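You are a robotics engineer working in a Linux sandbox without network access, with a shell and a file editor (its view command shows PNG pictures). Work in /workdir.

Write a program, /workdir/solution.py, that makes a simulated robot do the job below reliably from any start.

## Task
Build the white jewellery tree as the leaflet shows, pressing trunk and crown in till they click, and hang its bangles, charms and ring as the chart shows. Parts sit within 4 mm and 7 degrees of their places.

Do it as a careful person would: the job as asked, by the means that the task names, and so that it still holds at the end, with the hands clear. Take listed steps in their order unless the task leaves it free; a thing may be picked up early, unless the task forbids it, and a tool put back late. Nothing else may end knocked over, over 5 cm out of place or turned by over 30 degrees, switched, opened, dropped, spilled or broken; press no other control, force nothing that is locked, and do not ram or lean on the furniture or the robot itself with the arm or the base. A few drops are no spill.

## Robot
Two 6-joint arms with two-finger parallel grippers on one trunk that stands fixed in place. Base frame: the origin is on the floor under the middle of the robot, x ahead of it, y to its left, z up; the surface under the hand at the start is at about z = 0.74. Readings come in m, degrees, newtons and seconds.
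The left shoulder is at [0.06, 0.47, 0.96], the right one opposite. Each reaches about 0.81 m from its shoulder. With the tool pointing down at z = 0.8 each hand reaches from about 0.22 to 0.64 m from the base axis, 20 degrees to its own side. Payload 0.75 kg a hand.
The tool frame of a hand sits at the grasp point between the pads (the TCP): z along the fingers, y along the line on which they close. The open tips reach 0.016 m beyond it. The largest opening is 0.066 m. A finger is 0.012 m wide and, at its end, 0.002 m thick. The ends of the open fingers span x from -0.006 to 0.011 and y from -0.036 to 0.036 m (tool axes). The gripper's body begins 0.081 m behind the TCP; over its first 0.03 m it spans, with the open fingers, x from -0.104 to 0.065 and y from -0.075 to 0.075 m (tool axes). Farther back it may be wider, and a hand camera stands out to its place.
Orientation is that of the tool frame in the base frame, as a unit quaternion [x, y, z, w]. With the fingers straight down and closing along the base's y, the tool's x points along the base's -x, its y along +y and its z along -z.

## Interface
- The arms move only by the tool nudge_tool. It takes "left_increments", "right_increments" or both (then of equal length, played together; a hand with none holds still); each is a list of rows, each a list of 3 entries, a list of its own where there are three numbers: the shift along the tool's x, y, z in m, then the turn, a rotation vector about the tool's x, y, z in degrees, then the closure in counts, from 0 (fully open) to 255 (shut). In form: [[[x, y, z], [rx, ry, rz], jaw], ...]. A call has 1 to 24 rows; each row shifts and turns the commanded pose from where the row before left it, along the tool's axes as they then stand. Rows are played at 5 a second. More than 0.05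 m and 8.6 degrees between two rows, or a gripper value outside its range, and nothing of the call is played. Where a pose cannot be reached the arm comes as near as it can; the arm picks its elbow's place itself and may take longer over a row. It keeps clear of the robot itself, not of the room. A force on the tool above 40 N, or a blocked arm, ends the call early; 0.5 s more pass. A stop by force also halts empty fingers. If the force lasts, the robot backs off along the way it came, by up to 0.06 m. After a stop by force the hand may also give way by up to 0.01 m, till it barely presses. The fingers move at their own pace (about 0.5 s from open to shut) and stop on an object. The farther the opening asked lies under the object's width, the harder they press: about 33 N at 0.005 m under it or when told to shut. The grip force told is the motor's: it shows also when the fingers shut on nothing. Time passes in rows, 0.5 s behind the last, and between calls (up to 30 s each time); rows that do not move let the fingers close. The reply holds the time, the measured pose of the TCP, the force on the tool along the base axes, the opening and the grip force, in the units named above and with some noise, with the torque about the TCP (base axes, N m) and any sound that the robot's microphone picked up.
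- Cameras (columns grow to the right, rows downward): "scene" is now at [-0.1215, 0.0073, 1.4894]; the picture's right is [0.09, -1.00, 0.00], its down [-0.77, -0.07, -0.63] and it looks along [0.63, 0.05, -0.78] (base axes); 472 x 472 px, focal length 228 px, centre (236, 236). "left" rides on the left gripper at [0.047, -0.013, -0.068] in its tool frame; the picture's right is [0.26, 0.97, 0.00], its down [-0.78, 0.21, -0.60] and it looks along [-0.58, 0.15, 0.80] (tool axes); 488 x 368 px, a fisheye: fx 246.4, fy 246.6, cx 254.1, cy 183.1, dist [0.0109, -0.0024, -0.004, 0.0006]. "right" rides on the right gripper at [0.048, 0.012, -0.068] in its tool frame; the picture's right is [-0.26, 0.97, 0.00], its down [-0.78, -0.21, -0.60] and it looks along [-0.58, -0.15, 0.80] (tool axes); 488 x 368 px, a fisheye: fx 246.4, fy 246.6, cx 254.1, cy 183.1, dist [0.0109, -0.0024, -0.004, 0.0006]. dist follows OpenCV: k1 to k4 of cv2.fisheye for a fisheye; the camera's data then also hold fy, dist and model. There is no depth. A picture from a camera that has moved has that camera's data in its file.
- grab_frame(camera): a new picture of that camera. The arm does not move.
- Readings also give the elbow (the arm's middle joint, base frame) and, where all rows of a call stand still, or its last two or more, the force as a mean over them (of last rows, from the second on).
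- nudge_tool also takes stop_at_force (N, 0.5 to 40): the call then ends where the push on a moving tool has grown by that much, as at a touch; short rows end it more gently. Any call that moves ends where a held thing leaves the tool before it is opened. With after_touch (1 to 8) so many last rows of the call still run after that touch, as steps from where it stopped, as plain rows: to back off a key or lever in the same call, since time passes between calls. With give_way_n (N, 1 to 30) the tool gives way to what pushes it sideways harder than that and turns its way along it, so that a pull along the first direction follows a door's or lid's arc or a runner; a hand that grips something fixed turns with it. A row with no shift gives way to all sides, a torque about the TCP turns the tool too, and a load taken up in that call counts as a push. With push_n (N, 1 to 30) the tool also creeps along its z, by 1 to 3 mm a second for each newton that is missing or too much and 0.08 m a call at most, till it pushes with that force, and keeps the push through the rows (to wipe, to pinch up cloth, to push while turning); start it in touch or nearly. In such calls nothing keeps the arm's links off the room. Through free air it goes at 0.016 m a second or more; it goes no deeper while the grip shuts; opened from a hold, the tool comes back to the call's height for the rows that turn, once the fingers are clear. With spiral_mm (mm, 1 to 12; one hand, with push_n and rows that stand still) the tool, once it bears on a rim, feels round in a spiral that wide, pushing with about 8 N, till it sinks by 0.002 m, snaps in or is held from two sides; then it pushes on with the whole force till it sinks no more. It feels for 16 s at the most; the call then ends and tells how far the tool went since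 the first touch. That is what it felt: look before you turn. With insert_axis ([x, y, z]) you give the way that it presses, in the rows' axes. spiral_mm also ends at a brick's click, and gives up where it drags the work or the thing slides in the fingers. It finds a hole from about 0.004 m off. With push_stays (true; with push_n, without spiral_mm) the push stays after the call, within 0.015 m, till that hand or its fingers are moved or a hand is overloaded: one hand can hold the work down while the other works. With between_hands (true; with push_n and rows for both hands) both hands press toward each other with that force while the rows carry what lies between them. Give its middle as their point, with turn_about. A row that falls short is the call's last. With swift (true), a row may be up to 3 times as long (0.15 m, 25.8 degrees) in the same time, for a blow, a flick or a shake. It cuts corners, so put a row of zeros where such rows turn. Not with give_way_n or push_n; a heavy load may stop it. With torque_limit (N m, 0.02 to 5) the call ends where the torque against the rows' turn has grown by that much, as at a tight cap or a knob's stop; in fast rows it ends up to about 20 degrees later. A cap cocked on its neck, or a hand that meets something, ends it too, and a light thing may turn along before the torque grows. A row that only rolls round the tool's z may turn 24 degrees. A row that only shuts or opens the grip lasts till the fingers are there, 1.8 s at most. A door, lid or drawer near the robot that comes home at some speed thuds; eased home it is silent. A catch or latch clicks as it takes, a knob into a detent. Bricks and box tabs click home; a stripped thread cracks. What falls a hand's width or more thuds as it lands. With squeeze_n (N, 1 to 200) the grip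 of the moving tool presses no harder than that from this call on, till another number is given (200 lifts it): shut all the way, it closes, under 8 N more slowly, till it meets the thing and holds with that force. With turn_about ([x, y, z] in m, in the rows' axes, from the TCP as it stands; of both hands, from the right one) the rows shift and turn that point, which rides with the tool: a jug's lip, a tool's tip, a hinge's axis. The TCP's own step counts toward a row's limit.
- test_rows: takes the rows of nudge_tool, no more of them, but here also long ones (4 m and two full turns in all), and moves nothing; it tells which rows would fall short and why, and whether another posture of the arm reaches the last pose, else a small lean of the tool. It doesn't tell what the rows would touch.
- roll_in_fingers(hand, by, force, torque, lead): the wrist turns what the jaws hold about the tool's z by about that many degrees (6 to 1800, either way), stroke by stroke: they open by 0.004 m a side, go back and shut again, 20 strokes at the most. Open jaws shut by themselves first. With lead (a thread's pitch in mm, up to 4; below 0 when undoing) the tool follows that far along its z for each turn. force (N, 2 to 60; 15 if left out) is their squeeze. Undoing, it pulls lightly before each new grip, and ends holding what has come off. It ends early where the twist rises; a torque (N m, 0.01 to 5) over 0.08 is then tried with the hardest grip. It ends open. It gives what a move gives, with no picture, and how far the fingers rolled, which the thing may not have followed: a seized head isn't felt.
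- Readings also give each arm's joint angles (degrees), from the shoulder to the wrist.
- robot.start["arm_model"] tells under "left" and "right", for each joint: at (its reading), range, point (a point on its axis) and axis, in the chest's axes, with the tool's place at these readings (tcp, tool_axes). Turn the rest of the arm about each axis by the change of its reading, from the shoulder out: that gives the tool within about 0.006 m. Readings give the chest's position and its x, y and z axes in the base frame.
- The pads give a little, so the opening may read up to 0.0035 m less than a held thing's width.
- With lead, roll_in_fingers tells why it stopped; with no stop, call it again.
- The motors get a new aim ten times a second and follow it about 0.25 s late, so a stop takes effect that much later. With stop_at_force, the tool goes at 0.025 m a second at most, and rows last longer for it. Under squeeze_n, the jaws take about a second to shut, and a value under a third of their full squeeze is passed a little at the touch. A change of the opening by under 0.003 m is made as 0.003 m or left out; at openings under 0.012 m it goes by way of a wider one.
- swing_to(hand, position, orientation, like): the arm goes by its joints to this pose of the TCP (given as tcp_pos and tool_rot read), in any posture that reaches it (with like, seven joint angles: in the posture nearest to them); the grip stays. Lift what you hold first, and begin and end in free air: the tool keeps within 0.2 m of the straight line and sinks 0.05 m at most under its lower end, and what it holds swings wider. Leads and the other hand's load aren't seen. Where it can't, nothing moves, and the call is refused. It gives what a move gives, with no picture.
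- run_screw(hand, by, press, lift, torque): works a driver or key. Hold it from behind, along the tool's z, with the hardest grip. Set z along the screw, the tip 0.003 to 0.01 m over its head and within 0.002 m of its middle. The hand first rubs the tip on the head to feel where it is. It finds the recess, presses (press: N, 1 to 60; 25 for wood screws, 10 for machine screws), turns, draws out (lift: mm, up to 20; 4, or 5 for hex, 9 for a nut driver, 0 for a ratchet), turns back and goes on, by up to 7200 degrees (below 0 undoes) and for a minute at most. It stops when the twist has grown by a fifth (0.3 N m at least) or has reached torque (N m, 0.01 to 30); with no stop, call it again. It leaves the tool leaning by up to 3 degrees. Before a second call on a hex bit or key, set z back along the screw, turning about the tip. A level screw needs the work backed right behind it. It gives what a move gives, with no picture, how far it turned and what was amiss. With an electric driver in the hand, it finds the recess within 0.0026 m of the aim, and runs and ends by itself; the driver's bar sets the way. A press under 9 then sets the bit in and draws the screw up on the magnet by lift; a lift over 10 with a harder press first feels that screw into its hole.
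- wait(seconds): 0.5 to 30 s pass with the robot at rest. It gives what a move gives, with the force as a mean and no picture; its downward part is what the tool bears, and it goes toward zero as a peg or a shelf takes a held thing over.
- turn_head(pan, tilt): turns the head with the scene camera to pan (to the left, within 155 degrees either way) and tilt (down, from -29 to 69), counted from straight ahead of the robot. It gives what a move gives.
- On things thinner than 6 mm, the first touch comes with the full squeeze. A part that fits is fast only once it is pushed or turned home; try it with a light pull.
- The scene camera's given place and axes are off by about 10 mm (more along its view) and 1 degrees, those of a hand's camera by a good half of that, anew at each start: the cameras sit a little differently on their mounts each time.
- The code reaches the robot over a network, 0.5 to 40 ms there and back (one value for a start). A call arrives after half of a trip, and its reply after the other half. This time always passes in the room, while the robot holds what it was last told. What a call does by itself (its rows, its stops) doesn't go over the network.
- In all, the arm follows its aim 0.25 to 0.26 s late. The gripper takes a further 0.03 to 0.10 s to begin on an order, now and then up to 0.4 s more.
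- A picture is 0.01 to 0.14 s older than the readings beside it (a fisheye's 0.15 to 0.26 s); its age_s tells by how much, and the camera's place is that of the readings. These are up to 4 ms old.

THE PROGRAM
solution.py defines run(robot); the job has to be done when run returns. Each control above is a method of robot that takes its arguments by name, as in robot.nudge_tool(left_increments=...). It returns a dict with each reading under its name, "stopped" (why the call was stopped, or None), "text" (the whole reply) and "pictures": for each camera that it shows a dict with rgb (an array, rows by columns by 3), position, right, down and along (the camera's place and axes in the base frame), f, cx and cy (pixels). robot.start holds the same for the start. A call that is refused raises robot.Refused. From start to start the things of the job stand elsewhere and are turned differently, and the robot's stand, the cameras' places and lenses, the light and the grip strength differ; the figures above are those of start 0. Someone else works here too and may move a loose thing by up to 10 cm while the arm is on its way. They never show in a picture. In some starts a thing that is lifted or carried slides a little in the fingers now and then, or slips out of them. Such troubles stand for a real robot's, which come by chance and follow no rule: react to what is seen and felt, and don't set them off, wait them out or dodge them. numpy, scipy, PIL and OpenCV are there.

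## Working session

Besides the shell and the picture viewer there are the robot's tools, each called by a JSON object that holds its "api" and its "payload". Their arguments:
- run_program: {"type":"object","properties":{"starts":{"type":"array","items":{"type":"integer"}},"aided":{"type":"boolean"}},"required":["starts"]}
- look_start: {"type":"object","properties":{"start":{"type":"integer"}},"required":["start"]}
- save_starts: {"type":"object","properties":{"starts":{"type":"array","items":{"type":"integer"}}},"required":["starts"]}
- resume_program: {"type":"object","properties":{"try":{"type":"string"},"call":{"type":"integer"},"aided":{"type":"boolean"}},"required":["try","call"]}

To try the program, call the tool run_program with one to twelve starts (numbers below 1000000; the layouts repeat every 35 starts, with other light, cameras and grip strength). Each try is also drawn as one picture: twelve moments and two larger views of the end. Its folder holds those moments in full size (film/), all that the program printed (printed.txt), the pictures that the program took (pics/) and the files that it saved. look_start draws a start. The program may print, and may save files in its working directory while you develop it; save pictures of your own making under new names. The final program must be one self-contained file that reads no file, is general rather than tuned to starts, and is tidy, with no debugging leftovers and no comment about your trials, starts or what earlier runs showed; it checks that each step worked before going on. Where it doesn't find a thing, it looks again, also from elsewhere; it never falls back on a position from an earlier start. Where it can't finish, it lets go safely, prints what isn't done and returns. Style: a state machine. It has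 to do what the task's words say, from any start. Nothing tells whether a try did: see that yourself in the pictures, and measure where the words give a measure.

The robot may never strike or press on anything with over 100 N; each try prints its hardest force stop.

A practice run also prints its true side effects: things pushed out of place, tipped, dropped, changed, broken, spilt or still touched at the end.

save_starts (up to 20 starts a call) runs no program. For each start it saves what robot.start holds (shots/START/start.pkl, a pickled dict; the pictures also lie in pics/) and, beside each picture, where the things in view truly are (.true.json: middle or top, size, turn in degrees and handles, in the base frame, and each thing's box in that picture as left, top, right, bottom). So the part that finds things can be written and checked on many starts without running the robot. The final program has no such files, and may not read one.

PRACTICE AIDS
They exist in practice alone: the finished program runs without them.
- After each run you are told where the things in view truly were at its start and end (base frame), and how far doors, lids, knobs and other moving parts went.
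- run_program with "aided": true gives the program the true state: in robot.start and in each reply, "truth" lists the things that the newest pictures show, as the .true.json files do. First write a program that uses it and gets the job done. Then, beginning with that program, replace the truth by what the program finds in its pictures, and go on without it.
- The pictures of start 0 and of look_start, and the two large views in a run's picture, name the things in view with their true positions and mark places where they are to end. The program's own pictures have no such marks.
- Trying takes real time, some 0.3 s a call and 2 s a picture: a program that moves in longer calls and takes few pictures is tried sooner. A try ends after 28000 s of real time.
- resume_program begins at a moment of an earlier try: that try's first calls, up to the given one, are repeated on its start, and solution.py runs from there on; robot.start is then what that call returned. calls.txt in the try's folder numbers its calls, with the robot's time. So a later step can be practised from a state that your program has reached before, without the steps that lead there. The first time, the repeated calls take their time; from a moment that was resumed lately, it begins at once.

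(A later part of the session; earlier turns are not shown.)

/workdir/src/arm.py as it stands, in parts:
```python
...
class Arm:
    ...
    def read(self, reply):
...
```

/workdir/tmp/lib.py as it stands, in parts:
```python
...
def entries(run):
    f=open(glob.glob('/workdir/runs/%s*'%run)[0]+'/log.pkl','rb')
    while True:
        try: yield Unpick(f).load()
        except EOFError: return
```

```bash
cd /workdir && cat src/scene.py src/plan.py
```

```text
# ---------------------------------------------------------------- the scene

SIGHT = unit([-0.26, 0, 0.96])


def posture_cost(q, room):
    """Dislike of joint limits and of a straight wrist; endless beyond the limits."""
    cost = 2 * ramp(room, rad(12), 0) + 2 * ramp(np.abs(q[..., 4]), rad(20), rad(5))
    return np.where(room > 0, cost, np.inf)


class Scene:
    """Both arms, and all that they have seen of the table."""

    def __init__(self, robot):
        self.robot = robot
        self.arms = [Arm(robot, hand) for hand in HANDS]
        self.arms[0].other, self.arms[1].other = self.arms[::-1]
        self.tray = Node(pose([0.45, 0, TABLE]), tray_shape())
        self.foot = Node(pose(mm(*FOOT_PLACE)), foot_shape(), self.tray).doubt([1, 1, 0.05], [0.02, 0.02, 0.5])
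        self.stand = Node(np.eye(4), Shape())
        self.stand.shape.box(-125, 0, 300, 800, 0, 835)
        self.stand.shape.box(-200, 0, 200, 250, 0, 1700)
        self.parts, self.signs, self.clutter = kit(self.foot), [], np.zeros((0, 4))
        self.views = []

    def bodies(self):
        return [self.tray, self.foot] + self.signs + [part for part in self.parts if part.found]

    def space(self, arm, without=None, alone=False):
        """The room that an arm has; `alone` leaves out the other arm, which can be moved away."""
        other = arm.other
        left_out = (without, arm.held, other.held if alone else None)
        beads = [body.beads for body in self.bodies() if body not in left_out] + [self.clutter]
        boxes = [(inv(body.T @ pose(box[:3])), box[3:], apply(body.T, box[:3])[2] + box[5])
                 for body in self.bodies() + [self.stand] if not len(body.shape.beads) for box in body.shape.boxes]
        load = None
        if arm.held and arm.held is not without:
            load = np.c_[apply(arm.held.local, arm.held.shape.beads[:, :3]), arm.held.shape.beads[:, 3]]
        return Space(arm, np.vstack(beads + ([] if alone else [other.beads()])), boxes, load)

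    def move(self, arm, goal):
        """Bring an arm to a posture through free air, sending the other away if it is in the way."""
        space, other = self.space(arm), arm.other
        crowded = space.room(goal[None]) < min(0.02, self.space(arm, alone=True).room(goal[None])[0] - 0.001)
        path = None if crowded and not other.held else space.route(goal)
        if path is None and not other.held and norm(other.q - PARKED) > 0.2:
            other.travel(self.space(other).route(PARKED) or [other.q], stay=True)
            path = self.space(arm).route(goal)
        if path is None:
            raise Setback(f"the {arm.hand} arm has no free way")
        arm.travel(path, stay=True)

    # Looking

    def picture(self, camera, node=None, balance=(1, 1, 1)):
        view = View(self.robot.grab_frame(camera=camera)["pictures"][camera], node, balance)
        for arm in self.arms:
            for corners in arm.gripper.pieces(arm.opening)[:5 if arm.hand == camera else None]:
                view.cover(apply(arm.tool.T, corners))
            if arm.hand != camera:
                links, cube = arm.links(arm.q)[:, :3], 0.04 * grid(*[(-1, 1)] * 3)
                for a, b in ((SHOULDER[arm.hand], links[0]), (links[0], links[-2]), links[-2:]):
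                    view.cover(np.vstack([a + cube, b + cube]))
        return view

    def look(self, arm):
        """Take a picture with a hand, and learn from the fixed things in it where the hand is."""
        view = self.picture(arm.hand, arm.camera_node(), arm.balance)
        stem = [self.foot] + [part for part in self.parts if part.placed and part.clicks]
        for part in stem[1:]:
            part.loosen(0.05, 0.1, part.T)
        if locate([(view, mark) for mark in [self.tray] + stem], [view.node] + stem, self.bodies(), 0.35, 25):
            arm.learn(view.node)
        view.node, view.arm = arm.camera_node(), arm
        self.views = self.views[-39:] + [view]
        return view

    def vantage(self, arm, points, distance, dislike):
        """A posture in free air from which the hand's camera sees some points, or None."""
        count, target, space = 3000, points.mean(0), self.space(arm)
        tools = np.tile(np.eye(4), (count, 1, 1))
        tools[:, :3, :3] = Rotation.random(count, random).as_matrix()
        sights, stretch = tools[:, :3, :3] @ SIGHT, random.uniform(0, 1, count) ** 2
        eyes = target - sights * distance * (1 + stretch[:, None])
        tools[:, :3, 3] = eyes - tools[:, :3, :3] @ arm.mount[:3, 3]
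        q, room = arm.solve(tools)
        cost = posture_cost(q, room) + 2 * norm((q - arm.q) * LEVERS, axis=2) + (dislike(sights) + 3 * stretch)[:, None]
        q, cost = q[np.arange(count), cost.argmin(1)], cost.min(1)
        best = np.argsort(cost)[:min(120, np.isfinite(cost).sum())]
        best = best[space.room(q[best]) > 0.022][:25] if len(best) else best
        for k in best:
            cost[k] += 10 * np.mean(space.blocks(eyes[k], points))
        return q[best[cost[best].argmin()]] if len(best) else None

    def look_at(self, arm, points, distance, dislike):
        goal = self.vantage(arm, np.atleast_2d(points), distance, dislike)
        if goal is None:
            return None
        self.move(arm, goal)
        return self.look(arm)

    def watch(self, part, *arms, beside=()):
        """Fit a part, and others beside it, to new pictures; says whether they bear it out."""
        views, parent = [self.look(arm) for arm in arms], part.parent
        for view in views:
            if view.arm.held is part:
                part.attach(view.node)
        bodies = [part, *beside]
        seen = locate(list(itertools.product(views, bodies)), bodies + [view.node for view in views],
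                      self.bodies(), 0.45, 8)
        for view in views if seen else ():
            view.arm.learn(view.node)
        part.attach(parent)
        return seen


def locate(pairs, free, occluders, least_share, least_weight):
    """Fit nodes, searching within the doubt of the first; they stay as they were if it fails."""
    node, saved = free[0], [each.local for each in free]
    outlines = [o for o in (Outline(view, body, occluders) for view, body in pairs) if len(o.uv)]
    if not outlines:
        return False
    slopes = np.vstack([o.slopes(node) for o in outlines])
    blur = np.sqrt(np.mean(dot(slopes @ node.cov, slopes)))
    starts = [np.zeros(6)]
    if blur > 3:
        steps = 1.3 * random.multivariate_normal(np.zeros(6), node.cov, 3000)
        starts += list(steps[np.argsort(-search(outlines, node, steps, 4))[:4]])
    results = []
    for start in starts:
        for each, local in zip(free, saved):
            each.local = local
        outlines, cov = fit(pairs, free, occluders, (12, 8, 4, 2.5) if blur > 2 else (6, 3), start)
        results.append((agreement(outlines, node if node.shape else None), cov, [each.local for each in free]))
        dev.tried = (dev.tried if len(results) > 1 else []) + [(results[-1][0], outlines)]
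        if results[-1][0][0] > 0.7:
            break
    (share, weight), cov, poses = max(results, key=lambda result: result[0])
    seen = share > least_share and weight > least_weight
    dev.note("locate", getattr(node, "name", "camera"), "blur %.1f share %.2f w %.0f" % (blur, share, weight), seen, twist(inv(saved[0]) @ poses[0]) * U, np.sqrt(np.diag(cov))[:6] * U)
    dev.show(list(dict.fromkeys(v for v, _ in pairs)), max(dev.tried, key=lambda t: t[0])[1], getattr(node, "name", "camera"))
    for k, each in enumerate(free):
        each.local = poses[k] if seen else saved[k]
        if seen:
            each.cov = cov[6 * k:6 * k + 6, 6 * k:6 * k + 6]
    return seen


def white_samples(view, foot):
    """Colours of the white foot's top, scaled to their mean."""
    points = apply(foot.T, grid(mm(-45, -25, 15, 30), np.linspace(-0.08, 0.08, 10), [0]))
    uv = view.project(points)
    colours = np.float32(view.raw[view.cells(uv[view.shows(uv, 1.0)])])
    colours = colours[(colours.min(1) > 70) & (colours.max(1) < 252)]
    return colours.mean(1, keepdims=True) / colours


def find_tray(scene, view):
    """Place the tray by a picture of the scene camera; says whether it was seen."""
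    tray, marks, results = scene.tray, [scene.tray, scene.foot], []
    tray.local = middle = pose([0.45, 0, TABLE])
    outlines = [Outline(view, mark, marks) for mark in marks]
    steps = grid(np.arange(-0.2, 0.25, 0.006), np.arange(-0.25, 0.25, 0.006), [0], [0], [0], rad([-2, 0, 2]))
    scores = search(outlines, tray, steps, 2)
    for _ in range(5):
        step = steps[scores.argmax()]
        scores[norm(steps[:, :2] - step[:2], axis=1) < 0.012] = 0
        tray.local = middle @ untwist(step)
        outlines, _ = fit([(view, mark) for mark in marks], [tray.doubt(15, 1.5)], marks, (4, 3, 2))
        results.append((agreement(outlines)[0], tray.local))
    share, seen = max(results, key=lambda result: result[0])
    heading = deg(math.atan2(seen[1, 0], seen[0, 0]))
    tray.local = yawed(np.r_[seen[:2, 3], TABLE], heading if abs(heading) > 4 else 0)
    view.node.local = tray.local @ inv(seen) @ view.node.T
    return share > 0.3


def find_mount(scene, arm):
    """Find where a hand's camera sits from how it sees the fingers; says whether it did."""
    camera, pairs = Node(MOUNT[arm.hand]).doubt(8, 0.7), []
    for opening in (0.03, 0.047, FULL_OPENING):
        arm.set_jaws(opening, rest=4)
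        view = View(scene.robot.grab_frame(camera=arm.hand)["pictures"][arm.hand], camera)
        pairs += [(view, Node(pose(EY * (side * arm.opening / 2 + 0.0002)), finger_shape(side))) for side in (1, -1)]
    shifts = np.arange(-0.021, 0.0211, 0.0015)
    steps, results = grid(shifts, shifts, shifts, [0], [0], [0]), []
    scores = search([Outline(view, finger, []) for view, finger in pairs[2:]], camera, steps, 6)
    for _ in range(3):
        step, camera.local = steps[scores.argmax()], MOUNT[arm.hand]
        scores[norm(steps - step, axis=1) < 0.004] = 0
        results.append((agreement(fit(pairs, [camera], [], (16, 8, 4, 2.5, 2.5), step)[0])[0], camera.local))
    share, arm.mount = max(results, key=lambda result: result[0])
    return share > 0.5


# ---------------------------------------------------------- choosing grasps

JAW_SLACK, STANDOFF, HANDOVER_COST = 0.012, 0.05, 7.0


def room_cost(room, least):
    return np.where(room > least, 2.5 * ramp(room, least + 0.005, least) + 0.7 * ramp(room, 0.02, 0), np.inf)


def by_width(measure, poses, widths):
    """Apply a measure of room to poses in groups of the same jaw opening."""
    room = np.zeros(len(poses))
    for width in np.unique(widths):
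        room[widths == width] = measure(poses[widths == width], width)
    return room


class Planner:
    """Finds the cheapest chain of grasps that takes one part from where it is to its place."""

    ALOFT = pose([0, 0, 2.0])

    def __init__(self, scene, part, shunned=()):
        self.scene, self.part = scene, part
        grasps = part.grasps(part.T[2, :3])
        own = Space(scene.arms[0], part.shape.beads + [0, 0, 2.0, 0], [])
        grasps = grasps[by_width(own.hand_room, self.ALOFT @ grasps["T"], grasps["width"]) > -0.0015]
        room = np.min([by_width(own.hand_room, backed(self.ALOFT @ grasps["T"], back), grasps["width"] + JAW_SLACK)
                       for back in (0, 0.025)], 0)
        grasps["cost"] += 2 * ramp(room, 0.0055, 0.0025)
        for T in shunned:
            grasps["cost"] += 4 * ramp(norm(grasps["T"][:, :3, 2] - T[:3, 2], axis=1), 0.5, 0.1)
        self.grasps = grasps[room > 0.0025]
        self.place_costs = {}

    def rate(self, arm, grasps, forms, dislikes, shifts, least):
        """Costs of holding the part in the best of some equivalent poses and shifting it from there.

        Gives, for each grasp, the cost, the part's pose and the joints at the first shift,
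        where the hand also has to come or go along its fingers.
        """
        tools = (forms[:, None] @ grasps["T"]).reshape(-1, 4, 4)
        widths = np.tile(grasps["width"], len(forms)) + JAW_SLACK
        keys = np.c_[tools[:, :3].reshape(-1, 12), widths] @ np.sqrt(np.arange(2.5, 15))
        _, first, spread = np.unique(keys.round(7), return_index=True, return_inverse=True)
        tools, widths = tools[first], widths[first]
        stops = [shifted(tools, shift) for shift in shifts]
        stops += [backed(stops[0], back) for back in (STANDOFF / 2, STANDOFF)]
        q, room = arm.solve(np.array(stops))
        cost = (posture_cost(q, room).max(0) + 0.3 * norm((q[0] - arm.q) * LEVERS, axis=2)
                + np.where(np.abs(q - q[0]).max((0, 3)) < rad(45), 0, np.inf))
        q, cost = q[:, np.arange(len(tools)), cost.argmin(1)], cost.min(1)
        space, room = self.scene.space(arm, self.part, alone=True), np.where(np.isfinite(cost), 1.0, -1.0)
        for joints in q:
            alive = np.flatnonzero(room > least)
            room[alive] = np.minimum(room[alive], by_width(space.room, joints[alive], widths[alive]))
        cost = (cost + room_cost(room, least))[spread].reshape(len(forms), -1) + np.c_[dislikes]
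        form = cost.argmin(0)
        return cost.min(0), forms[form], q[0][spread].reshape(len(forms), -1, 6)[form, np.arange(len(grasps))]

    def picking(self, arm):
        lift = self.part.way_out()
        cost, _, q = self.rate(arm, self.grasps, self.part.T[None], [0], [0 * lift, lift], 0.0008)
        return cost, q

    def placing(self, arm, grasps):
        part = self.part
        turns, dislikes = part.endings()
        cost, form, q = self.rate(arm, grasps, part.goal @ turns, dislikes, part.way[::-1] @ part.support.T[:3, :3].T, 0.003)
        pinch = apply_each(grasps["T"], mm(3, 0, 9)[None])[:, 0]
        lever = norm(pinch[:, :2], axis=1) / 0.015 + pinch[:, 2] / 0.1
        camera_above = (form @ grasps["T"])[:, 2, 0]
        return cost + bool(part.peg) * (lever + 0.5 + 0.5 * camera_above), form, q

    def place_cost(self, arm):
        if arm not in self.place_costs:
            self.place_costs[arm] = self.placing(arm, self.grasps)[0] + self.grasps["cost"]
        return self.place_costs[arm]

    def beside(self, giver, grasp, cost, most=250):
        """Costs of the other hand's grasps, with the room that the giver's grasp leaves them."""
        beads = np.vstack([giver.gripper.beads(grasp["width"] + slack) for slack in (0, JAW_SLACK)])
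        space = Space(giver.other, np.c_[apply(self.ALOFT @ grasp["T"], beads[:, :3]), beads[:, 3]], [])
        best, total = np.argsort(cost)[:min(most, np.isfinite(cost).sum())], np.full(len(cost), np.inf)
        room = by_width(space.hand_room, self.ALOFT @ self.grasps["T"][best], self.grasps["width"][best] + JAW_SLACK)
        total[best] = cost[best] + room_cost(room, 0.008)
        return total

    def meeting(self, giver, given, taken):
        """The cost of a place in the air where both hands can hold the part, and their joints there."""
        count, arms = 4000, (giver, giver.other)
        poses = np.tile(np.eye(4), (count, 1, 1))
        poses[:, :3, :3] = Rotation.random(count, random).as_matrix()
        poses[:, :3, 3] = random.uniform([0.28, -0.2, 0.86], [0.46, 0.2, 1.08], (count, 3))
        cost, joints = 6 * (poses[:, 2, 3] - 0.86), []
        for arm, grasp in zip(arms, (given, taken)):
            q, room = arm.solve(np.array([backed(poses @ grasp["T"], back) for back in (0, STANDOFF)]))
            each = (posture_cost(q, room).max(0) + 0.5 * norm((q[0] - arm.q) * LEVERS, axis=2)
                    + np.where(np.abs(q[1] - q[0]).max(2) < rad(40), 0, np.inf))
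            joints.append(q[:, np.arange(count), each.argmin(1)])
            cost += each.min(1)
        best = np.argsort(cost)[:min(150, np.isfinite(cost).sum())]
        for arm, q in zip(arms, joints):
            space = self.scene.space(arm, self.part, alone=True)
            for stop in q:
                best = best[space.room(stop[best], 0.04) > 0.02] if len(best) else best
        beads = self.part.shape.beads
        best = best[space.around(apply_each(poses[best], beads[:, :3]), beads[:, 3]) > 0.02] if len(best) else best
        return (cost[best[0]], joints[0][0, best[0]], joints[1][0, best[0]]) if len(best) else (np.inf, None, None)

    def passing(self, giver, grasp, depth):
        """The cost of going on by so many handovers, the other hand's grasp and both arms' joints."""
        taker = giver.other
        if depth == 1:
            cost = self.beside(giver, grasp, self.place_cost(taker))
        else:
            cost = self.grasps["cost"] + random.uniform(0, 1, len(self.grasps))
            cost, onward = self.beside(giver, grasp, cost, 800), np.full(len(cost), np.inf)
            last = self.place_cost(giver)
            for k in varied(self.grasps, last, 6):
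                onward = np.minimum(onward, self.beside(giver, self.grasps[k], cost, 150) + last[k])
            cost = onward
        for k in varied(self.grasps, cost, 3):
            extra, *joints = self.meeting(giver, grasp, self.grasps[k])
            if np.isfinite(extra):
                return cost[k] + extra + depth * HANDOVER_COST, self.grasps[k], joints
        return np.inf, None, None

    def first_grasp(self):
        """The arm, grasp and joints with which to pick the part up, or None."""
        picks = {arm: self.picking(arm) for arm in self.scene.arms}
        least, choice = np.inf, None
        for depth, arm in itertools.product(range(3), picks):
            cost, q = picks[arm]
            cost = cost + (self.grasps["cost"] if depth or not np.isfinite(cost).any() else self.place_cost(arm))
            for k in varied(self.grasps, cost, (1, 14, 6)[depth]):
                if cost[k] + depth * (HANDOVER_COST + 3) < least:
                    total = cost[k] + (self.passing(arm, self.grasps[k], depth)[0] if depth else 0)
                    if total < least:
                        least, choice = total, (arm, self.grasps[k], q[k])
        self.cost = least
        return choice


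def varied(grasps, cost, count):
    """Indices of the cheapest grasps that differ well from one another."""
    cost, chosen = cost.copy(), []
    marks = np.c_[grasps["T"][:, :3, 2], (grasps["T"][:, :3, 3] + 0.008 * grasps["T"][:, :3, 2]) / 0.02]
    while len(chosen) < count and np.isfinite(cost).any():
        chosen.append(cost.argmin())
        cost += 4 * ramp(norm(marks - marks[chosen[-1]], axis=1), 1.2, 0.3)
        cost[chosen[-1]] = np.inf
    return chosen
```

```bash
cd /workdir && cat src/job.py; cat exp/dev.py; cat mk.py; cat tmp/lib.py; cat tmp/l.sh; cat tmp/ed.py; cat exp/draw.py
```

```text
# ---------------------------------------------------------------- the job

State = enum.Enum("State", "BEGIN SURVEY CHOOSE FIND PICK INSPECT HAND_OVER BRING INSERT HANG VERIFY RECOVER FINISH")


def from_side(direction, weight=6):
    """Dislike of lines of sight that differ from a direction."""
    return lambda sights: weight * norm(sights - unit(direction), axis=1)


class Job:
    def __init__(self, robot):
        self.scene = Scene(robot)
        self.state, self.part, self.turn, self.shunned = State.BEGIN, None, None, []

    def run(self):
        while self.state is not State.FINISH:
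            dev.checkpoint(self)
            self.state = getattr(self, self.state.name.lower())()

    @property
    def holder(self):
        return next((arm for arm in self.scene.arms if arm.held), None)

    def begin(self):
        scene = self.scene
        for arm in scene.arms:
            arm.ease()
            arm.travel([PARKED], stay=True)
        view = scene.picture("scene")
        if not find_tray(scene, view):
            raise Setback("the tray is not in sight")
        dev.note("tray", scene.tray.T[:3, 3] * 1e3)
        scene.views.append(view)
        for arm in scene.arms:
            arm.travel([rad([0, 8, 90, 0, 92, 0])], stay=True)
            ok = find_mount(scene, arm)
            dev.note("mount", ok, twist(inv(MOUNT[arm.hand]) @ arm.mount) * U)
        return State.SURVEY

    def survey(self):
        scene = self.scene
        for arm in scene.arms:
            s, whites = -SIDE[arm.hand], []
            for place, sight, distance in (((0, 0.1), (0.2, -0.3), 0.33), ((-0.02, 0.25), (0.3, 0), 0.25), ((-0.12, 0.08), (0, -0.2), 0.22),
                                           ((0.08, 0.05), (0.1, -0.5), 0.25), ((0.05, 0), (0.8, -0.3), 0.25), ((-0.1, 0.2), (-0.2, -0.5), 0.25)):
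                view = scene.look_at(arm, apply(scene.tray.T, [place[0], s * place[1], 0]), distance, from_side([sight[0], s * sight[1], -1]))
                if view:
                    whites += list(white_samples(view, scene.foot))
                    if len(whites) > 10:
                        arm.balance = np.median(whites, 0)
            dev.note(arm.hand, arm.balance, arm.errors[:6] * U, deg(arm.errors[6:12]), arm.errors[12:18] * U, arm.errors[18:] * U)
            scene.move(arm, PARKED)
        for part in scene.parts:
            if part.slot is not None and part.name != "spur":
                part.local, part.found = scene.tray.T @ part.slot, True
                part.doubt(2, 3)
        dev.cheat(scene)
        return State.CHOOSE

    def choose(self):
        self.part = next((part for part in self.scene.parts if not part.placed), None)
        return State.PICK if self.part else State.FINISH

    def pick(self):
        choice = Planner(self.scene, self.part, self.shunned).first_grasp()
        if choice is None:
            raise Setback(f"no hand can take the {self.part.name}")
        lift = self.part.way_out()
        self.take(*choice)
        self.holder.glide(shifted(self.holder.tool.T, lift), pace=0.006)
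        self.holder.rest()
        return State.INSPECT

    def inspect(self):
        part, arm = self.part, self.holder
        part.loosen(2, (3, 6, 3), arm.tool.T)
        if not self.scene.watch(part, arm):
            raise Setback(f"the {part.name} is not seen in the hand")
        cost = Planner(self.scene, part).placing(arm, self.held_grasp())[0][0]
        dev.note("place cost", cost)
        return State.BRING if cost < 20 else State.HAND_OVER

    def hand_over(self):
        scene, giver = self.scene, self.holder
        planner = Planner(scene, self.part, self.shunned)
        for depth in (1, 2):
            cost, grasp, joints = planner.passing(giver, self.held_grasp()[0], depth)
            if joints:
                break
        else:
            raise Setback(f"the {self.part.name} cannot be passed on")
        dev.note("pass", cost, deg(joints))
        scene.move(giver, joints[0])
        self.check_hold(giver)
        self.take(giver.other, grasp, joints[1])
        self.let_go(giver)
        return State.INSPECT

    def bring(self):
        scene, part, arm = self.scene, self.part, self.holder
        _, form, q = Planner(scene, part).placing(arm, self.held_grasp())
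        self.turn = inv(part.goal) @ form[0]
        first = self.tool_for(part.way[0])
        scene.move(arm, arm.follow([blend(self.tool_for(part.way[-1]), first, s) for s in (0.3, 0.6, 1)], q[0])[-1])
        own = unit((part.goal[:3, 3] - arm.camera()[:3, 3])[:2])
        points = [shifted(part.goal, part.support.T[:3, :3] @ offset)[:3, 3] + 0.004 * EZ for offset in part.way]
        goal = scene.vantage(arm.other, np.array(points), 0.11 if part.peg else 0.15,
                             lambda sights: 5 * np.abs(sights[:, :2] @ own) + 6 * np.abs(sights[:, 2] + 0.45))
        if goal is not None:
            arm.other.set_jaws(FULL_OPENING, rest=0)
            scene.move(arm.other, goal)
        return State.INSERT if part.peg else State.HANG

    def insert(self):
        part, arm = self.part, self.holder
        for height, within in ((0.006, 0.0015), (0.003, 0.0009)):
            self.check_hold(arm, arm.other, beside=[part.support])
            dev.note("at", self.offset() * 1e3)
            arm.settle(self.tool_for((part.peg + height) * EZ), within, apply(part.T, -part.peg * EZ))
        force, balks, arm.sounds = 0.5, 0, ""
        while not self.is_home(force):
            height = self.offset()[2]
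            if height > part.peg - 0.004:
                balks += 1
                force = min(force + 0.7, 4)
                if balks > 3:
                    self.check_hold(arm, arm.other, beside=[part.support])
            else:
                force += 4 if part.clicks else 1.5
            if balks > 7 or force > 32 or height < -0.005:
                raise Setback(f"the {part.name} does not go home")
            arm.push(self.tool_for(max(height - 0.003, 0) * EZ), -force * part.support.T[:3, 2])
            dev.note("pushed", force, self.offset() * 1e3, arm.reply[arm.hand + "_contact_force"], arm.opening)
        return self.leave()

    def hang(self):
        part, arm = self.part, self.holder
        for k, offset in enumerate(part.way):
            self.check_hold(arm, arm.other, beside=[part.support])
            dev.note("at", self.offset() * 1e3)
            if k or norm(self.offset() - offset) > part.slack:
                arm.glide(self.tool_for(offset), min(part.slack, 0.002) if k == len(part.way) - 1 else part.slack,
                          part.T[:3, 3], pace=0.007)
        return self.leave()

    def verify(self):
        scene, part = self.scene, self.part
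        part.doubt(1.5, 3) if part.peg else part.doubt(5, 8)
        seen = scene.watch(part, *scene.arms)
        dev.note("VERIFY", part.name, seen, self.offset() * 1e3, twist(inv(part.nearest_turn(part.goal)) @ part.T) * U)
        part.placed = True
        return State.CHOOSE

    # Steps that the states share

    def held_grasp(self):
        return np.array([(inv(self.part.local), self.holder.opening + 0.002, 0)], GRASP)

    def tool_for(self, offset):
        """The tool pose that holds the part at an offset from its place."""
        part = self.part
        return shifted(part.goal @ self.turn, part.support.T[:3, :3] @ offset) @ inv(part.local)

    def offset(self):
        """How far the part, or the tip of its peg, is from its place, in the support's axes."""
        part = self.part
        return (apply(part.T, -part.peg * EZ) - apply(part.goal, -part.peg * EZ)) @ part.support.T[:3, :3]

    def is_home(self, force):
        if self.part.clicks:
            return any(sound in self.holder.sounds for sound in ("snap", "click"))
        return self.offset()[2] < 0.0012

    def check_hold(self, *arms, beside=()):
        self.part.loosen(0.7, (1, 2.5, 1), self.holder.tool.T)
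        for support in beside:
            support.loosen(0.1, 0.3 * (support is not self.scene.foot), support.T)
        if not self.scene.watch(self.part, *arms, beside=beside):
            raise Setback(f"the {self.part.name} has shifted in the hand")

    def widest(self, arm, tool, width):
        """The widest opening for which there is room at a grasp."""
        tools, part = np.array([backed(tool, back) for back in (0, 0.015, 0.03)]), self.part
        openings = np.minimum(width + JAW_SLACK + mm(0, 6, 14), FULL_OPENING)
        room = np.array([[space.hand_room(tools, opening).min() for opening in openings]
                         for space in (self.scene.space(arm, part), Space(arm, part.beads, []))])
        return openings[(room >= np.minimum(room[:, :1], 0.008) - 0.0005).all(0)].max()

    def take(self, arm, grasp, q):
        scene, part = self.scene, self.part
        arm.set_jaws(self.widest(arm, part.T @ grasp["T"], grasp["width"]), rest=0)
        scene.move(arm, arm.follow([backed(part.T @ grasp["T"], back) for back in (0.025, STANDOFF)], q)[-1])
        for back, within in ((0.02, 0.003), (0, 0.0015)):
            part.loosen(1, 1)
            if not scene.watch(part, arm):
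                raise Setback(f"the {part.name} is not where it was")
            arm.glide(backed(part.T @ grasp["T"], back), within, pace=0.008)
        arm.set_jaws(0, rest=0)
        arm.rest(4)
        dev.note("grip", arm.hand, arm.opening, grasp["width"], arm.reply[arm.hand + "_grip_force"], apply(grasp["T"], mm(3, 0, 9)) * 1e3)
        part.attach(arm.tool)
        arm.held, arm.other.held = part, None

    def let_go(self, arm):
        arm.set_jaws(self.widest(arm, arm.tool.T, arm.opening + 0.002), rest=2)
        arm.glide(backed(arm.tool.T, STANDOFF), pace=0.008)
        arm.rest()

    def leave(self):
        part, arm = self.part, self.holder
        arm.rest(1)
        part.attach(part.support)
        arm.held = None
        self.let_go(arm)
        part.local = part.seat @ self.turn
        return State.VERIFY


def run(robot):
    Job(robot).run()


# ================= development harness (never part of the final program)
import os, pickle, sys, time, traceback, types, glob
class Pick(pickle.Pickler):
    def persistent_id(s, o):
        if isinstance(o, (type, types.FunctionType)) and globals().get(o.__name__) is o: return ('g', o.__name__)
        if isinstance(o, (Tap, Replay)): return ('robot',)
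        if isinstance(o, np.ndarray) and id(o) in dev.files: return ('pic', dev.files[id(o)][0])
    def reducer_override(s, o):
        if isinstance(o, View):
            d = {k: v for k, v in o.__dict__.items() if k not in ('rgb', '_oriented', 'depth', 'clear') and not k.startswith('_')}
            d['depth'] = cv2.imencode('.png', np.uint16(np.clip(o.depth, 0, 9) * 1000))[1]
            d['clear'] = cv2.imencode('.png', o.clear)[1]
            return (new_view, (), d, None, None, set_view)
        return NotImplemented
def new_view(): return View.__new__(View)
def set_view(v, d):
    v.__dict__.update(d); v.depth = np.float32(cv2.imdecode(d['depth'], -1)) / 1000; v.clear = cv2.imdecode(d['clear'], -1)
    v.set_balance(v.balance)
class Unpick(pickle.Unpickler):
    def persistent_load(s, p):
        if p[0] == 'g': return globals()[p[1]]
        if p[0] == 'robot': return dev.robot
        f = p[1] if os.path.exists(p[1]) else sorted(glob.glob('/workdir/runs/*/' + os.path.basename(p[1])))[0]
        a = np.load(f); dev.keep(a, p[1]); return a
class Tap:
    def __init__(s, robot): s.r = robot; s.start = robot.start; s.Refused = robot.Refused
    def __getattr__(s, name):
        if name.startswith('__'): raise AttributeError(name)
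        def call(**a):
            dev.n += 1
            try: rep = getattr(s.r, name)(**a)
            except s.Refused as e:
                dev.record(name, a, str(e)); dev.note('REFUSED', name, str(e)[:200]); raise
            dev.record(name, a, rep)
            return rep
        return call
class Replay:
    class Refused(Exception): pass
    class End(BaseException): pass
    def __init__(s, run, n=0):
        s.f = open(run + '/log.pkl', 'rb'); s.n = n; s.start = Unpick(s.f).load()['rep']
    def __getattr__(s, name):
        if name.startswith('__'): raise AttributeError(name)
        def call(**a):
            while True:
                try: e = Unpick(s.f).load()
                except EOFError: raise s.End('end of log')
                if e['n'] > s.n and (e['name'] == name or name == 'grab_frame' or e['name'] == 'grab_frame'): break
            if e['name'] != name or a.get('camera') != e['args'].get('camera'): raise s.End('diverged at %d: %s for %s' % (e['n'], e['name'], name))
            s.n = dev.n = e['n']
            if isinstance(e['rep'], str): raise s.Refused(e['rep'])
            dev.heed(e['rep']); return e['rep']
        return call
class Dev:
    def __init__(s): s.n = 0; s.files = {}; s.out = sys.stdout; s.log = None; s.robot = None; s.clock = 0; s.truth = {}; s.dir = '/workdir/tmp/dev/'; s.t0 = time.time(); s.stop = None; s.shown = []
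    def keep(s, a, f):
        import weakref
        k = id(a); s.files[k] = (f, weakref.ref(a, lambda _: s.files.pop(k, None)))
    def heed(s, rep):
        s.clock = rep.get('clock', s.clock)
        if rep.get('truth'): s.things = rep['truth']
        for t in rep.get('truth') or []: s.truth[t['name']] = t
        extra = {k: v for k, v in rep.items() if v and not k.startswith(('left', 'right', 'chest', 'head', 'text', 'pic', 'truth', 'clock', 'taken'))}
        if extra: s.note('REPLY', str(extra)[:300])
    def record(s, name, a, rep):
        if not isinstance(rep, str):
            for c, p in rep.get('pictures', {}).items():
                f = '%s_%04d_%s.npy' % (s.tag, s.n, c); p['rgb'] = np.array(p['rgb'], np.uint8); np.save(f, p['rgb']); s.keep(p['rgb'], f)
            s.heed(rep); rep = {k: ({c: dict(p) for c, p in v.items()} if k == 'pictures' else v) for k, v in rep.items()}
        Pick(s.log).dump(dict(n=s.n, name=name, args=a, rep=rep)); s.log.flush()
    def note(s, *a): print('%4d %6.1f' % (s.n, s.clock), *a, file=s.out, flush=True)
    def show(s, views, outs, label=''):
        f = s.dir + 'v%04d_%s.jpg' % (s.n, label.replace(' ', '_')[:30]); s.shown.append(f)
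        cv2.imwrite(f, np.hstack([draw(v, outs, 2, '%d %s' % (s.n, label))[:736] if v.dist is not None else draw(v, outs, 2, label)[104:840] for v in views]))
    def checkpoint(s, job):
        s.note('=====', job.state.name, job.part.name if job.part else '', 'wall %.0f cpu %.0f' % (time.time() - s.t0, time.process_time()))
        if s.log:
            with open('c%04d.pkl' % s.n, 'wb') as f: Pick(f).dump((job, random.bit_generator.state, s.truth))
        if s.stop and eval(s.stop, globals(), dict(job=job, n=s.n, state=job.state.name, part=job.part.name if job.part else '')): raise Replay.End('stop')
    def cheat(s, scene):
        y = [t for t in s.truth.values() if t['name'].startswith('yellow')][0]['centre']; d = scene.tray.T[:3, 3] - [y[0] - .028, y[1] + .215, .74]
        for part in scene.parts:
            t = s.truth.get({'spur': 'ring spur', 'green ring': 'green resin ring'}.get(part.name))
            if t: part.local = yawed(t['centre'] + d - (0.0185 * EZ if part.peg else 0), t['yaw']); part.found = True; part.doubt(2, 3)
    def load(s, path):
        job, state, s.truth = Unpick(open(path, 'rb')).load(); random.bit_generator.state = state
        s.n = int(path[-8:-4]); return job
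    def replay(s, run, n):
        run = glob.glob('/workdir/runs/%s*' % run)[0]; os.makedirs(s.dir, exist_ok=True); s.robot = Replay(run, n)
        return s.load('%s/c%04d.pkl' % (run, n))
dev = Dev()
def run(robot):
    dev.out = open('out.txt', 'w'); dev.log = open('log.pkl', 'wb'); dev.dir = ''; dev.tag = 'p%08x' % np.random.default_rng().integers(1 << 32)
    dev.robot = Tap(robot); dev.stop = STOP
    try:
        job = dev.load(RESUME) if RESUME else None
        dev.record('start', {}, robot.start)
        job = job or Job(dev.robot)
        globals().get('experiment', Job.run)(job)
    except Replay.End: pass
    except Exception: dev.note(traceback.format_exc()); print(traceback.format_exc()[-600:])
    dev.note('end wall %.0f cpu %.0f' % (time.time() - dev.t0, time.process_time()))
#!/usr/bin/env python3
"""mk.py final | mk.py [resume=RUN:CALL] [stop=EXPR] [exp=NAME]"""
import sys,re,glob
a=dict(x.split('=',1) for x in sys.argv[1:] if '=' in x)
src=''.join(open(f'/workdir/src/{f}.py').read() for f in open('/workdir/src/ORDER').read().split())
if 'final' in sys.argv:
    src=''.join(l for l in src.splitlines(True) if not re.match(r'\s*dev\.',l))
    assert not re.search(r'\bdev\b',src)
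else:
    res=None
    if 'resume' in a:
        r,n=a['resume'].split(':');res='%s/c%04d.pkl'%(glob.glob('/workdir/runs/%s*'%r)[0],int(n));open(res)
    src+='\n'+open('/workdir/exp/draw.py').read()+open('/workdir/exp/dev.py').read()+'RESUME=%r\nSTOP=%r\n'%(res,a.get('stop'))
    if 'exp' in a: src+=open('/workdir/exp/%s.py'%a['exp']).read()
compile(src,'solution.py','exec');open('/workdir/solution.py','w').write(src);print(len(src.splitlines()),'lines')
import pickle,sys,time,json,os,glob
SRC=open('/workdir/src/ORDER').read().split()
for f in SRC: exec(compile(open(f'/workdir/src/{f}.py').read(),f'/workdir/src/{f}.py','exec'))
exec(open('/workdir/exp/draw.py').read())
def loadpics(run):
    L=pickle.load(open(run+'/log.pkl','rb'));out=[];last=None
    for e in L:
        if 'left_tcp_pos' in e['rep']: last=e
        if e['name']=='grab_frame':
            c,p=list(e['rep']['pictures'].items())[0]; out.append(dict(cam=c,pic=p,rep=last['rep']))
    return out
exec(compile(open('/workdir/exp/dev.py').read(),'/workdir/exp/dev.py','exec'))
def entries(run):
    f=open(glob.glob('/workdir/runs/%s*'%run)[0]+'/log.pkl','rb')
    while True:
        try: yield Unpick(f).load()
        except EOFError: return
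#!/bin/bash
# l.sh RUN [from to] : compact log
f=$(ls -d /workdir/runs/$1*|head -1)/out.txt
if [ -z "$2" ]; then grep -vE "locate .* True|settle|stay|travel|arm_model|stops so far|CHOOSE|===== VERIFY|===== INSPECT|===== BRING" $f | cut -c1-170
else awk -v a=$2 -v b=$3 '($1+0>=a && $1+0<=b) || $1+0==0' $f | grep -vE "arm_model|stay|travel|BEGIN|REPLY \{'stops" | cut -c1-170; fi
def sub(f,*pairs):
    p='/workdir/src/%s.py'%f;s=open(p).read()
    for a,b in zip(pairs[::2],pairs[1::2]):
        if isinstance(a,tuple):
            i=s.index(a[0]);j=s.index(a[1],i+1) if a[1] else len(s);s=s[:i]+b+s[j:]
        else:
            assert s.count(a)==1,(f,a,s.count(a));s=s.replace(a,b)
    open(p,'w').write(s)
U=np.repeat([1e3,57.2958],3)
def ortho(v,z,x,y,res,org=(0,0),g=0.02):
    xs=np.arange(x[1],x[0],-res);ys=np.arange(y[1],y[0],-res)
    P=grid(xs+org[0],ys+org[1],[z]).reshape(len(xs),len(ys),3)
    uv=v.project(P).astype('f');im=cv2.remap(v.raw,uv,None,cv2.INTER_CUBIC).clip(0,255).astype('u1')[...,::-1].copy()
    return im
def draw(v,outs,s=2,label='',mask=False):
    im=v.raw[...,::-1].astype('u1')
    if mask: im[v.depth<1,0]=160
    im=cv2.resize(im,None,fx=s,fy=s,interpolation=cv2.INTER_CUBIC)
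    for o in outs:
        if o.view is not v: continue
        sup=o.support() if hasattr(o,'merit') else np.ones(len(o.uv))
        for (u,w),k in zip(o.uv,sup):
            x,y=int((u+.5)*s),int((w+.5)*s);im[max(y-1,0):y+1,max(x-1,0):x+1]=(0,255,0) if k>0.4 else (0,0,255)
    cv2.putText(im,label,(3,20),0,0.6,(0,255,255),2);return im
def sheet(ims,name='tmp/a.png',W=2000):
    h=max(i.shape[0] for i in ims);w=max(i.shape[1] for i in ims);c=max(1,min(len(ims),W//w));r=-(-len(ims)//c)
    M=np.zeros((h*r,w*c,3),'u1')
    for k,i in enumerate(ims): M[k//c*h:k//c*h+i.shape[0],k%c*w:k%c*w+i.shape[1]]=i
    cv2.imwrite(name,M)
np.set_printoptions(suppress=True,linewidth=170,precision=2)
```

```bash
cd /workdir && ls runs && tmp/l.sh 013_start6 | tail -40 && grep -E "stay|travel" runs/013_start6/out.txt | cut -c1-170 | tail -30
```

```text
002_start1
004_start0
005_start41
005_start6
006_start6
007_start13
007_start9
008_start6
009_start13
009_start6
010_start13
011_start13
012_start13
013_start13
013_start6
   0    0.0 ===== BEGIN  wall 0 cpu 0
   5    8.9 tray [454.63  59.49 740.  ]
  12   16.8 mount True [ 0.1   2.11 -2.18  0.1   0.17  0.15]
  19   24.7 mount True [ 0.42 -5.95 14.87 -0.23 -0.01  0.66]
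  19   24.7 ===== SURVEY  wall 19 cpu 3
  31   44.0 left [0.96 1.01 1.04] [-3.7   7.14  0.56  0.05 -0.04 -0.23] [ 0.65  0.66 -0.72 -2.89 -0.08  2.58] [-0.17  0.04  0.14 -0.01  0.01 -0.02] [-0.01  0.22  0.02  0.
  44   72.0 right [0.98 1.   1.02] [ 0.11  7.16  0.66  0.13  0.02 -0.14] [-0.39  0.21 -0.26  1.97  0.24  2.61] [ 0.11 -0.11  0.01 -0.04  0.07  0.03] [ 0.16  0.05 -0.03 -0
  45   76.0 ===== PICK long trunk wall 55 cpu 4
  48   82.0 Traceback (most recent call last):
  File "solution.py", line 2071, in run
    globals().get('experiment', Job.run)(job)
    ~~~~~~~~~~~~~~~~~~~~~~~~~~~~~~~~~~~~^^^^^
  File "solution.py", line 1745, in run
    self.state = getattr(self, self.state.name.lower())()
                 ~~~~~~~~~~~~~~~~~~~~~~~~~~~~~~~~~~~~~~^^
  File "solution.py", line 1796, in pick
    self.take(*choice)
    ~~~~~~~~~^^^^^^^^^
  File "solution.py", line 1919, in take
    scene.move(arm, arm.follow([backed(part.T @ grasp["T"], back) for back in (0.025, STANDOFF)], q)[-1])
    ~~~~~~~~~~^^^^^^^^^^^^^^^^^^^^^^^^^^^^^^^^^^^^^^^^^^^^^^^^^^^^^^^^^^^^^^^^^^^^^^^^^^^^^^^^^^^^^^^^^^^
  File "solution.py", line 1427, in move
    ~~~~~~~~~~^^^^^^^^^^^^^^^^^
    self.play(aims + [aims[-1], q + np.r_[self.leads.mean(1), 0, 0, 0]], rest=2)
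    ~~~~~~~~~^^^^^^^^^^^^^^^^^^^^^^^^^^^^^^^^^^^^^^^^^^^^^^^^^^^^^^^^^^^^^^^^^^^
  File "solution.py", line 1201, in play
    raise Setback(f"the {self.hand} arm has not followed its path")
<run_path>.Setback: the left arm has not followed its path

  48   82.0 end wall 59 cpu 4
   2    3.4 stay left [-15. -20.  95.   0.  80.   0.] [-0.31 -1.11 -0.19  0.19  0.31 -0.31] [-1. -1. -1.] [-0.2 -2.8 -0.9]
   4    8.9 stay right [-15. -20.  95.   0.  80.   0.] [ 0.2  -1.12  0.08  0.02  0.29  0.23] [-1. -1.  1.] [-0.2 -2.8  0.6]
   6   12.2 stay left [ 0.  8. 90.  0. 92.  0.] [ 0.19 -0.71  0.06 -0.1   0.39 -0.08] [ 1.  1. -1.] [ 0.15 -0.4  -0.9 ]
  13   20.1 stay right [ 0.  8. 90.  0. 92.  0.] [-0.06 -0.49 -0.11 -0.19  0.07  0.02] [ 1.  1. -1.] [ 0.15 -0.4  -0.9 ]
  20   28.7 stay left [ 37.34   9.78  92.6   -3.27  68.43 -30.45] [ 0.05 -0.19  0.31  0.17  0.18  0.25] [1. 1. 1.] [ 0.15 -0.4   0.6 ]
  22   31.2 stay left [30.   17.56 95.85 -8.04 71.82 -7.1 ] [ 0.24 -0.26  0.06  0.17  0.2   0.2 ] [-1.  1.  1.] [-0.2 -0.4  0.6]
  24   33.6 stay left [ 45.34  23.1   91.54   6.3   69.28 -10.87] [-0.17  0.01  0.16 -0.2  -0.19 -0.12] [ 1.  1. -1.] [ 0.15 -0.4  -0.9 ]
  26   36.6 stay left [ 32.83  39.7   59.17   6.02  70.13 -76.57] [-0.06 -0.29  0.04 -0.14  0.17  0.27] [-1.  1. -1.] [-0.2 -0.4 -0.9]
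  28   40.8 stay left [46.65 22.41 93.   -6.48 42.95 46.75] [ 0.07 -0.49  0.62  0.2   0.06 -0.04] [ 1. -1.  1.] [ 0.15 -2.8   0.6 ]
  30   44.0 stay left [ 7.61 25.27 95.79 29.21 83.78  6.45] [ 0.04 -0.57  0.39 -0.3  -0.1   0.19] [-1.  1.  1.] [-0.2 -0.4  0.6]
  32   47.5 stay left [-15. -20.  95.   0.  80.   0.] [-0.02 -1.8   0.21  0.2   0.4   0.31] [-1. -1. -1.] [-0.2 -2.8 -0.9]
  33   51.1 stay right [35.31 26.11 66.38 18.44 81.94 47.73] [ 0.06 -0.4   0.55 -0.34 -0.12 -0.12] [ 1.  1. -1.] [ 0.15 -0.4  -0.9 ]
  35   55.8 stay right [ 49.15  25.24  81.96 -20.79  77.55 -37.95] [-0.03 -0.34  0.09  0.3  -0.08 -0.02] [ 1. -1.  1.] [ 0.15 -2.8   0.6 ]
  37   59.5 stay right [48.02 45.18 53.25 12.9  91.18 25.93] [ 0.03 -0.11  0.03 -0.21  0.11  0.16] [-1.  1. -1.] [-0.2 -0.4 -0.9]
  39   64.2 stay right [ 43.54  47.83  41.48  -2.37  73.32 -91.34] [-0.06  0.4  -0.37  0.09  0.48 -0.05] [-1.  1. -1.] [-0.2 -0.4 -0.9]
  41   68.8 stay right [ 58.41  37.34  65.4  -17.34  58.43  48.25] [ 0.1  -0.38  0.6   0.24  0.2  -0.03] [ 1. -1.  1.] [ 0.15 -2.8   0.6 ]
  43   72.0 stay right [ 33.83  23.56  85.25  10.76  78.59 -41.31] [ 0.23  0.13  0.04 -0.13 -0.21  0.31] [-1. -1.  1.] [-0.2 -2.8  0.6]
  45   76.0 stay right [-15. -20.  95.   0.  80.   0.] [ 0.04 -1.11  0.48  0.02 -0.12  0.  ] [-1. -1.  1.] [-0.2 -2.8  0.6]
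    arm.travel(path, stay=True)
  File "solution.py", line 1221, in travel
```

View /workdir/start0/pics/000_scene.png

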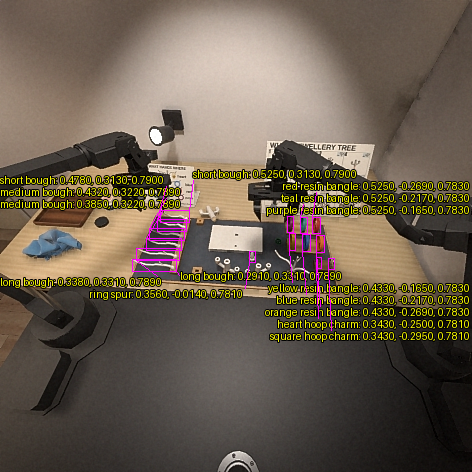

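```bash
cd /workdir && cat > tmp/t.py <<'E'
exec(open('tmp/lib.py').read())
prev=None
for e in entries('013_start6'):
    if e['n'] in (45,46,47,48) and e['name']!='grab_frame':
        r=e['rep']
        print(e['n'],e['name'],r['left_joint angles'],r['clock'])
        print([l[:400] for l in r['text'].split('\n') if not l.startswith(('left_','right_','chest','head','clock','truth'))][:6])
        if e['n']>45:
            for row in e['args'].get('left_increments',[]): print(np.array(row[0])*1e3,np.array(row[1]))
E
python3 tmp/t.py | cut -c1-900 | head -80
```

```text
45 nudge_tool [-15.1, -21.7, 0.0, 95.6, 0.1, 80.3, 0.2] 76.0
["right joints allow a turn about the tool's z of: [170.0, -170.0]"]
46 nudge_tool [1.1, -3.7, 0.0, 123.9, -25.9, 0.7, 9.5] 79.4
["left hand out of reach, approached as far as the arm can: row 10 (row 10: the arm can't take that pose from this posture; short by 0.033 m and 7.0 degrees)", "left joints allow a turn about the tool's z of: [330.0, -360.0]"]
[-10.54  -2.41  31.88] [-1.63 -2.79  1.3 ]
[-14.19  -4.99  27.83] [-1.35 -3.96  2.02]
[-10.48  -8.38  26.62] [-0.81 -4.07  2.51]
[ -7.06 -11.86  24.82] [-0.18 -4.17  2.9 ]
[ -4.   -15.39  22.54] [ 0.55 -4.25  3.17]
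[ -1.38 -18.89  19.88] [ 1.33 -4.31  3.32]
[  0.79 -22.31  16.96] [ 2.15 -4.34  3.34]
[  2.49 -25.58  13.89] [ 2.98 -4.35  3.21]
[  3.71 -28.63  10.78] [ 3.78 -4.34  2.94]
[  4.48 -31.41   7.73] [ 4.55 -4.31  2.54]
[  4.81 -33.85   4.83] [ 5.24 -4.27  2.01]
[  4.74 -35.91   2.13] [ 5.85 -4.21  1.37]
[  4.31 -37.54  -0.29] [ 6.35 -4.16  0.64]
[  3.57 -38.69  -2.42] [ 6.72 -4.11 -0.18]
[  1.43 -19.69  -1.34] [ 3.45 -2.04 -0.41]
[  1.18 -19.8   -1.73] [ 3.5  -2.03 -0.63]
[  0.89 -19.85  -2.08] [ 3.52 -2.03 -0.86]
[  0.58 -19.83  -2.4 ] [ 3.52 -2.03 -1.08]
[  0.25 -19.75  -2.67] [ 3.51 -2.04 -1.31]
[ -0.11 -19.61  -2.92] [ 3.48 -2.05 -1.53]
[ -0.48 -19.4   -3.13] [ 3.42 -2.06 -1.75]
[ -0.89 -19.13  -3.3 ] [ 3.36 -2.08 -1.97]
[ -1.31 -18.8   -3.44] [ 3.27 -2.11 -2.18]
[ -1.74 -18.42  -3.55] [ 3.16 -2.14 -2.38]
47 nudge_tool [-4.5, -3.7, 0.0, 124.2, -25.8, 16.9, -7.5] 81.3
["left joints allow a turn about the tool's z of: [170.0, -180.0]"]
[19.06 23.55  0.4 ] [-2.21  5.16  5.19]
[26.48 14.03 -3.5 ] [-1.49  6.24  3.94]
[27.83 11.73 -3.13] [-0.95  6.32  3.89]
[0. 0. 0.] [0. 0. 0.]
[-4.49 -2.9  -2.17] [ 0.07 -0.27  0.4 ]
[0. 0. 0.] [0 0 0]
[0. 0. 0.] [0 0 0]
48 swing_to [-4.5, -3.7, 0.0, 124.2, -25.4, 17.1, -7.9] 82.0
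[]
```

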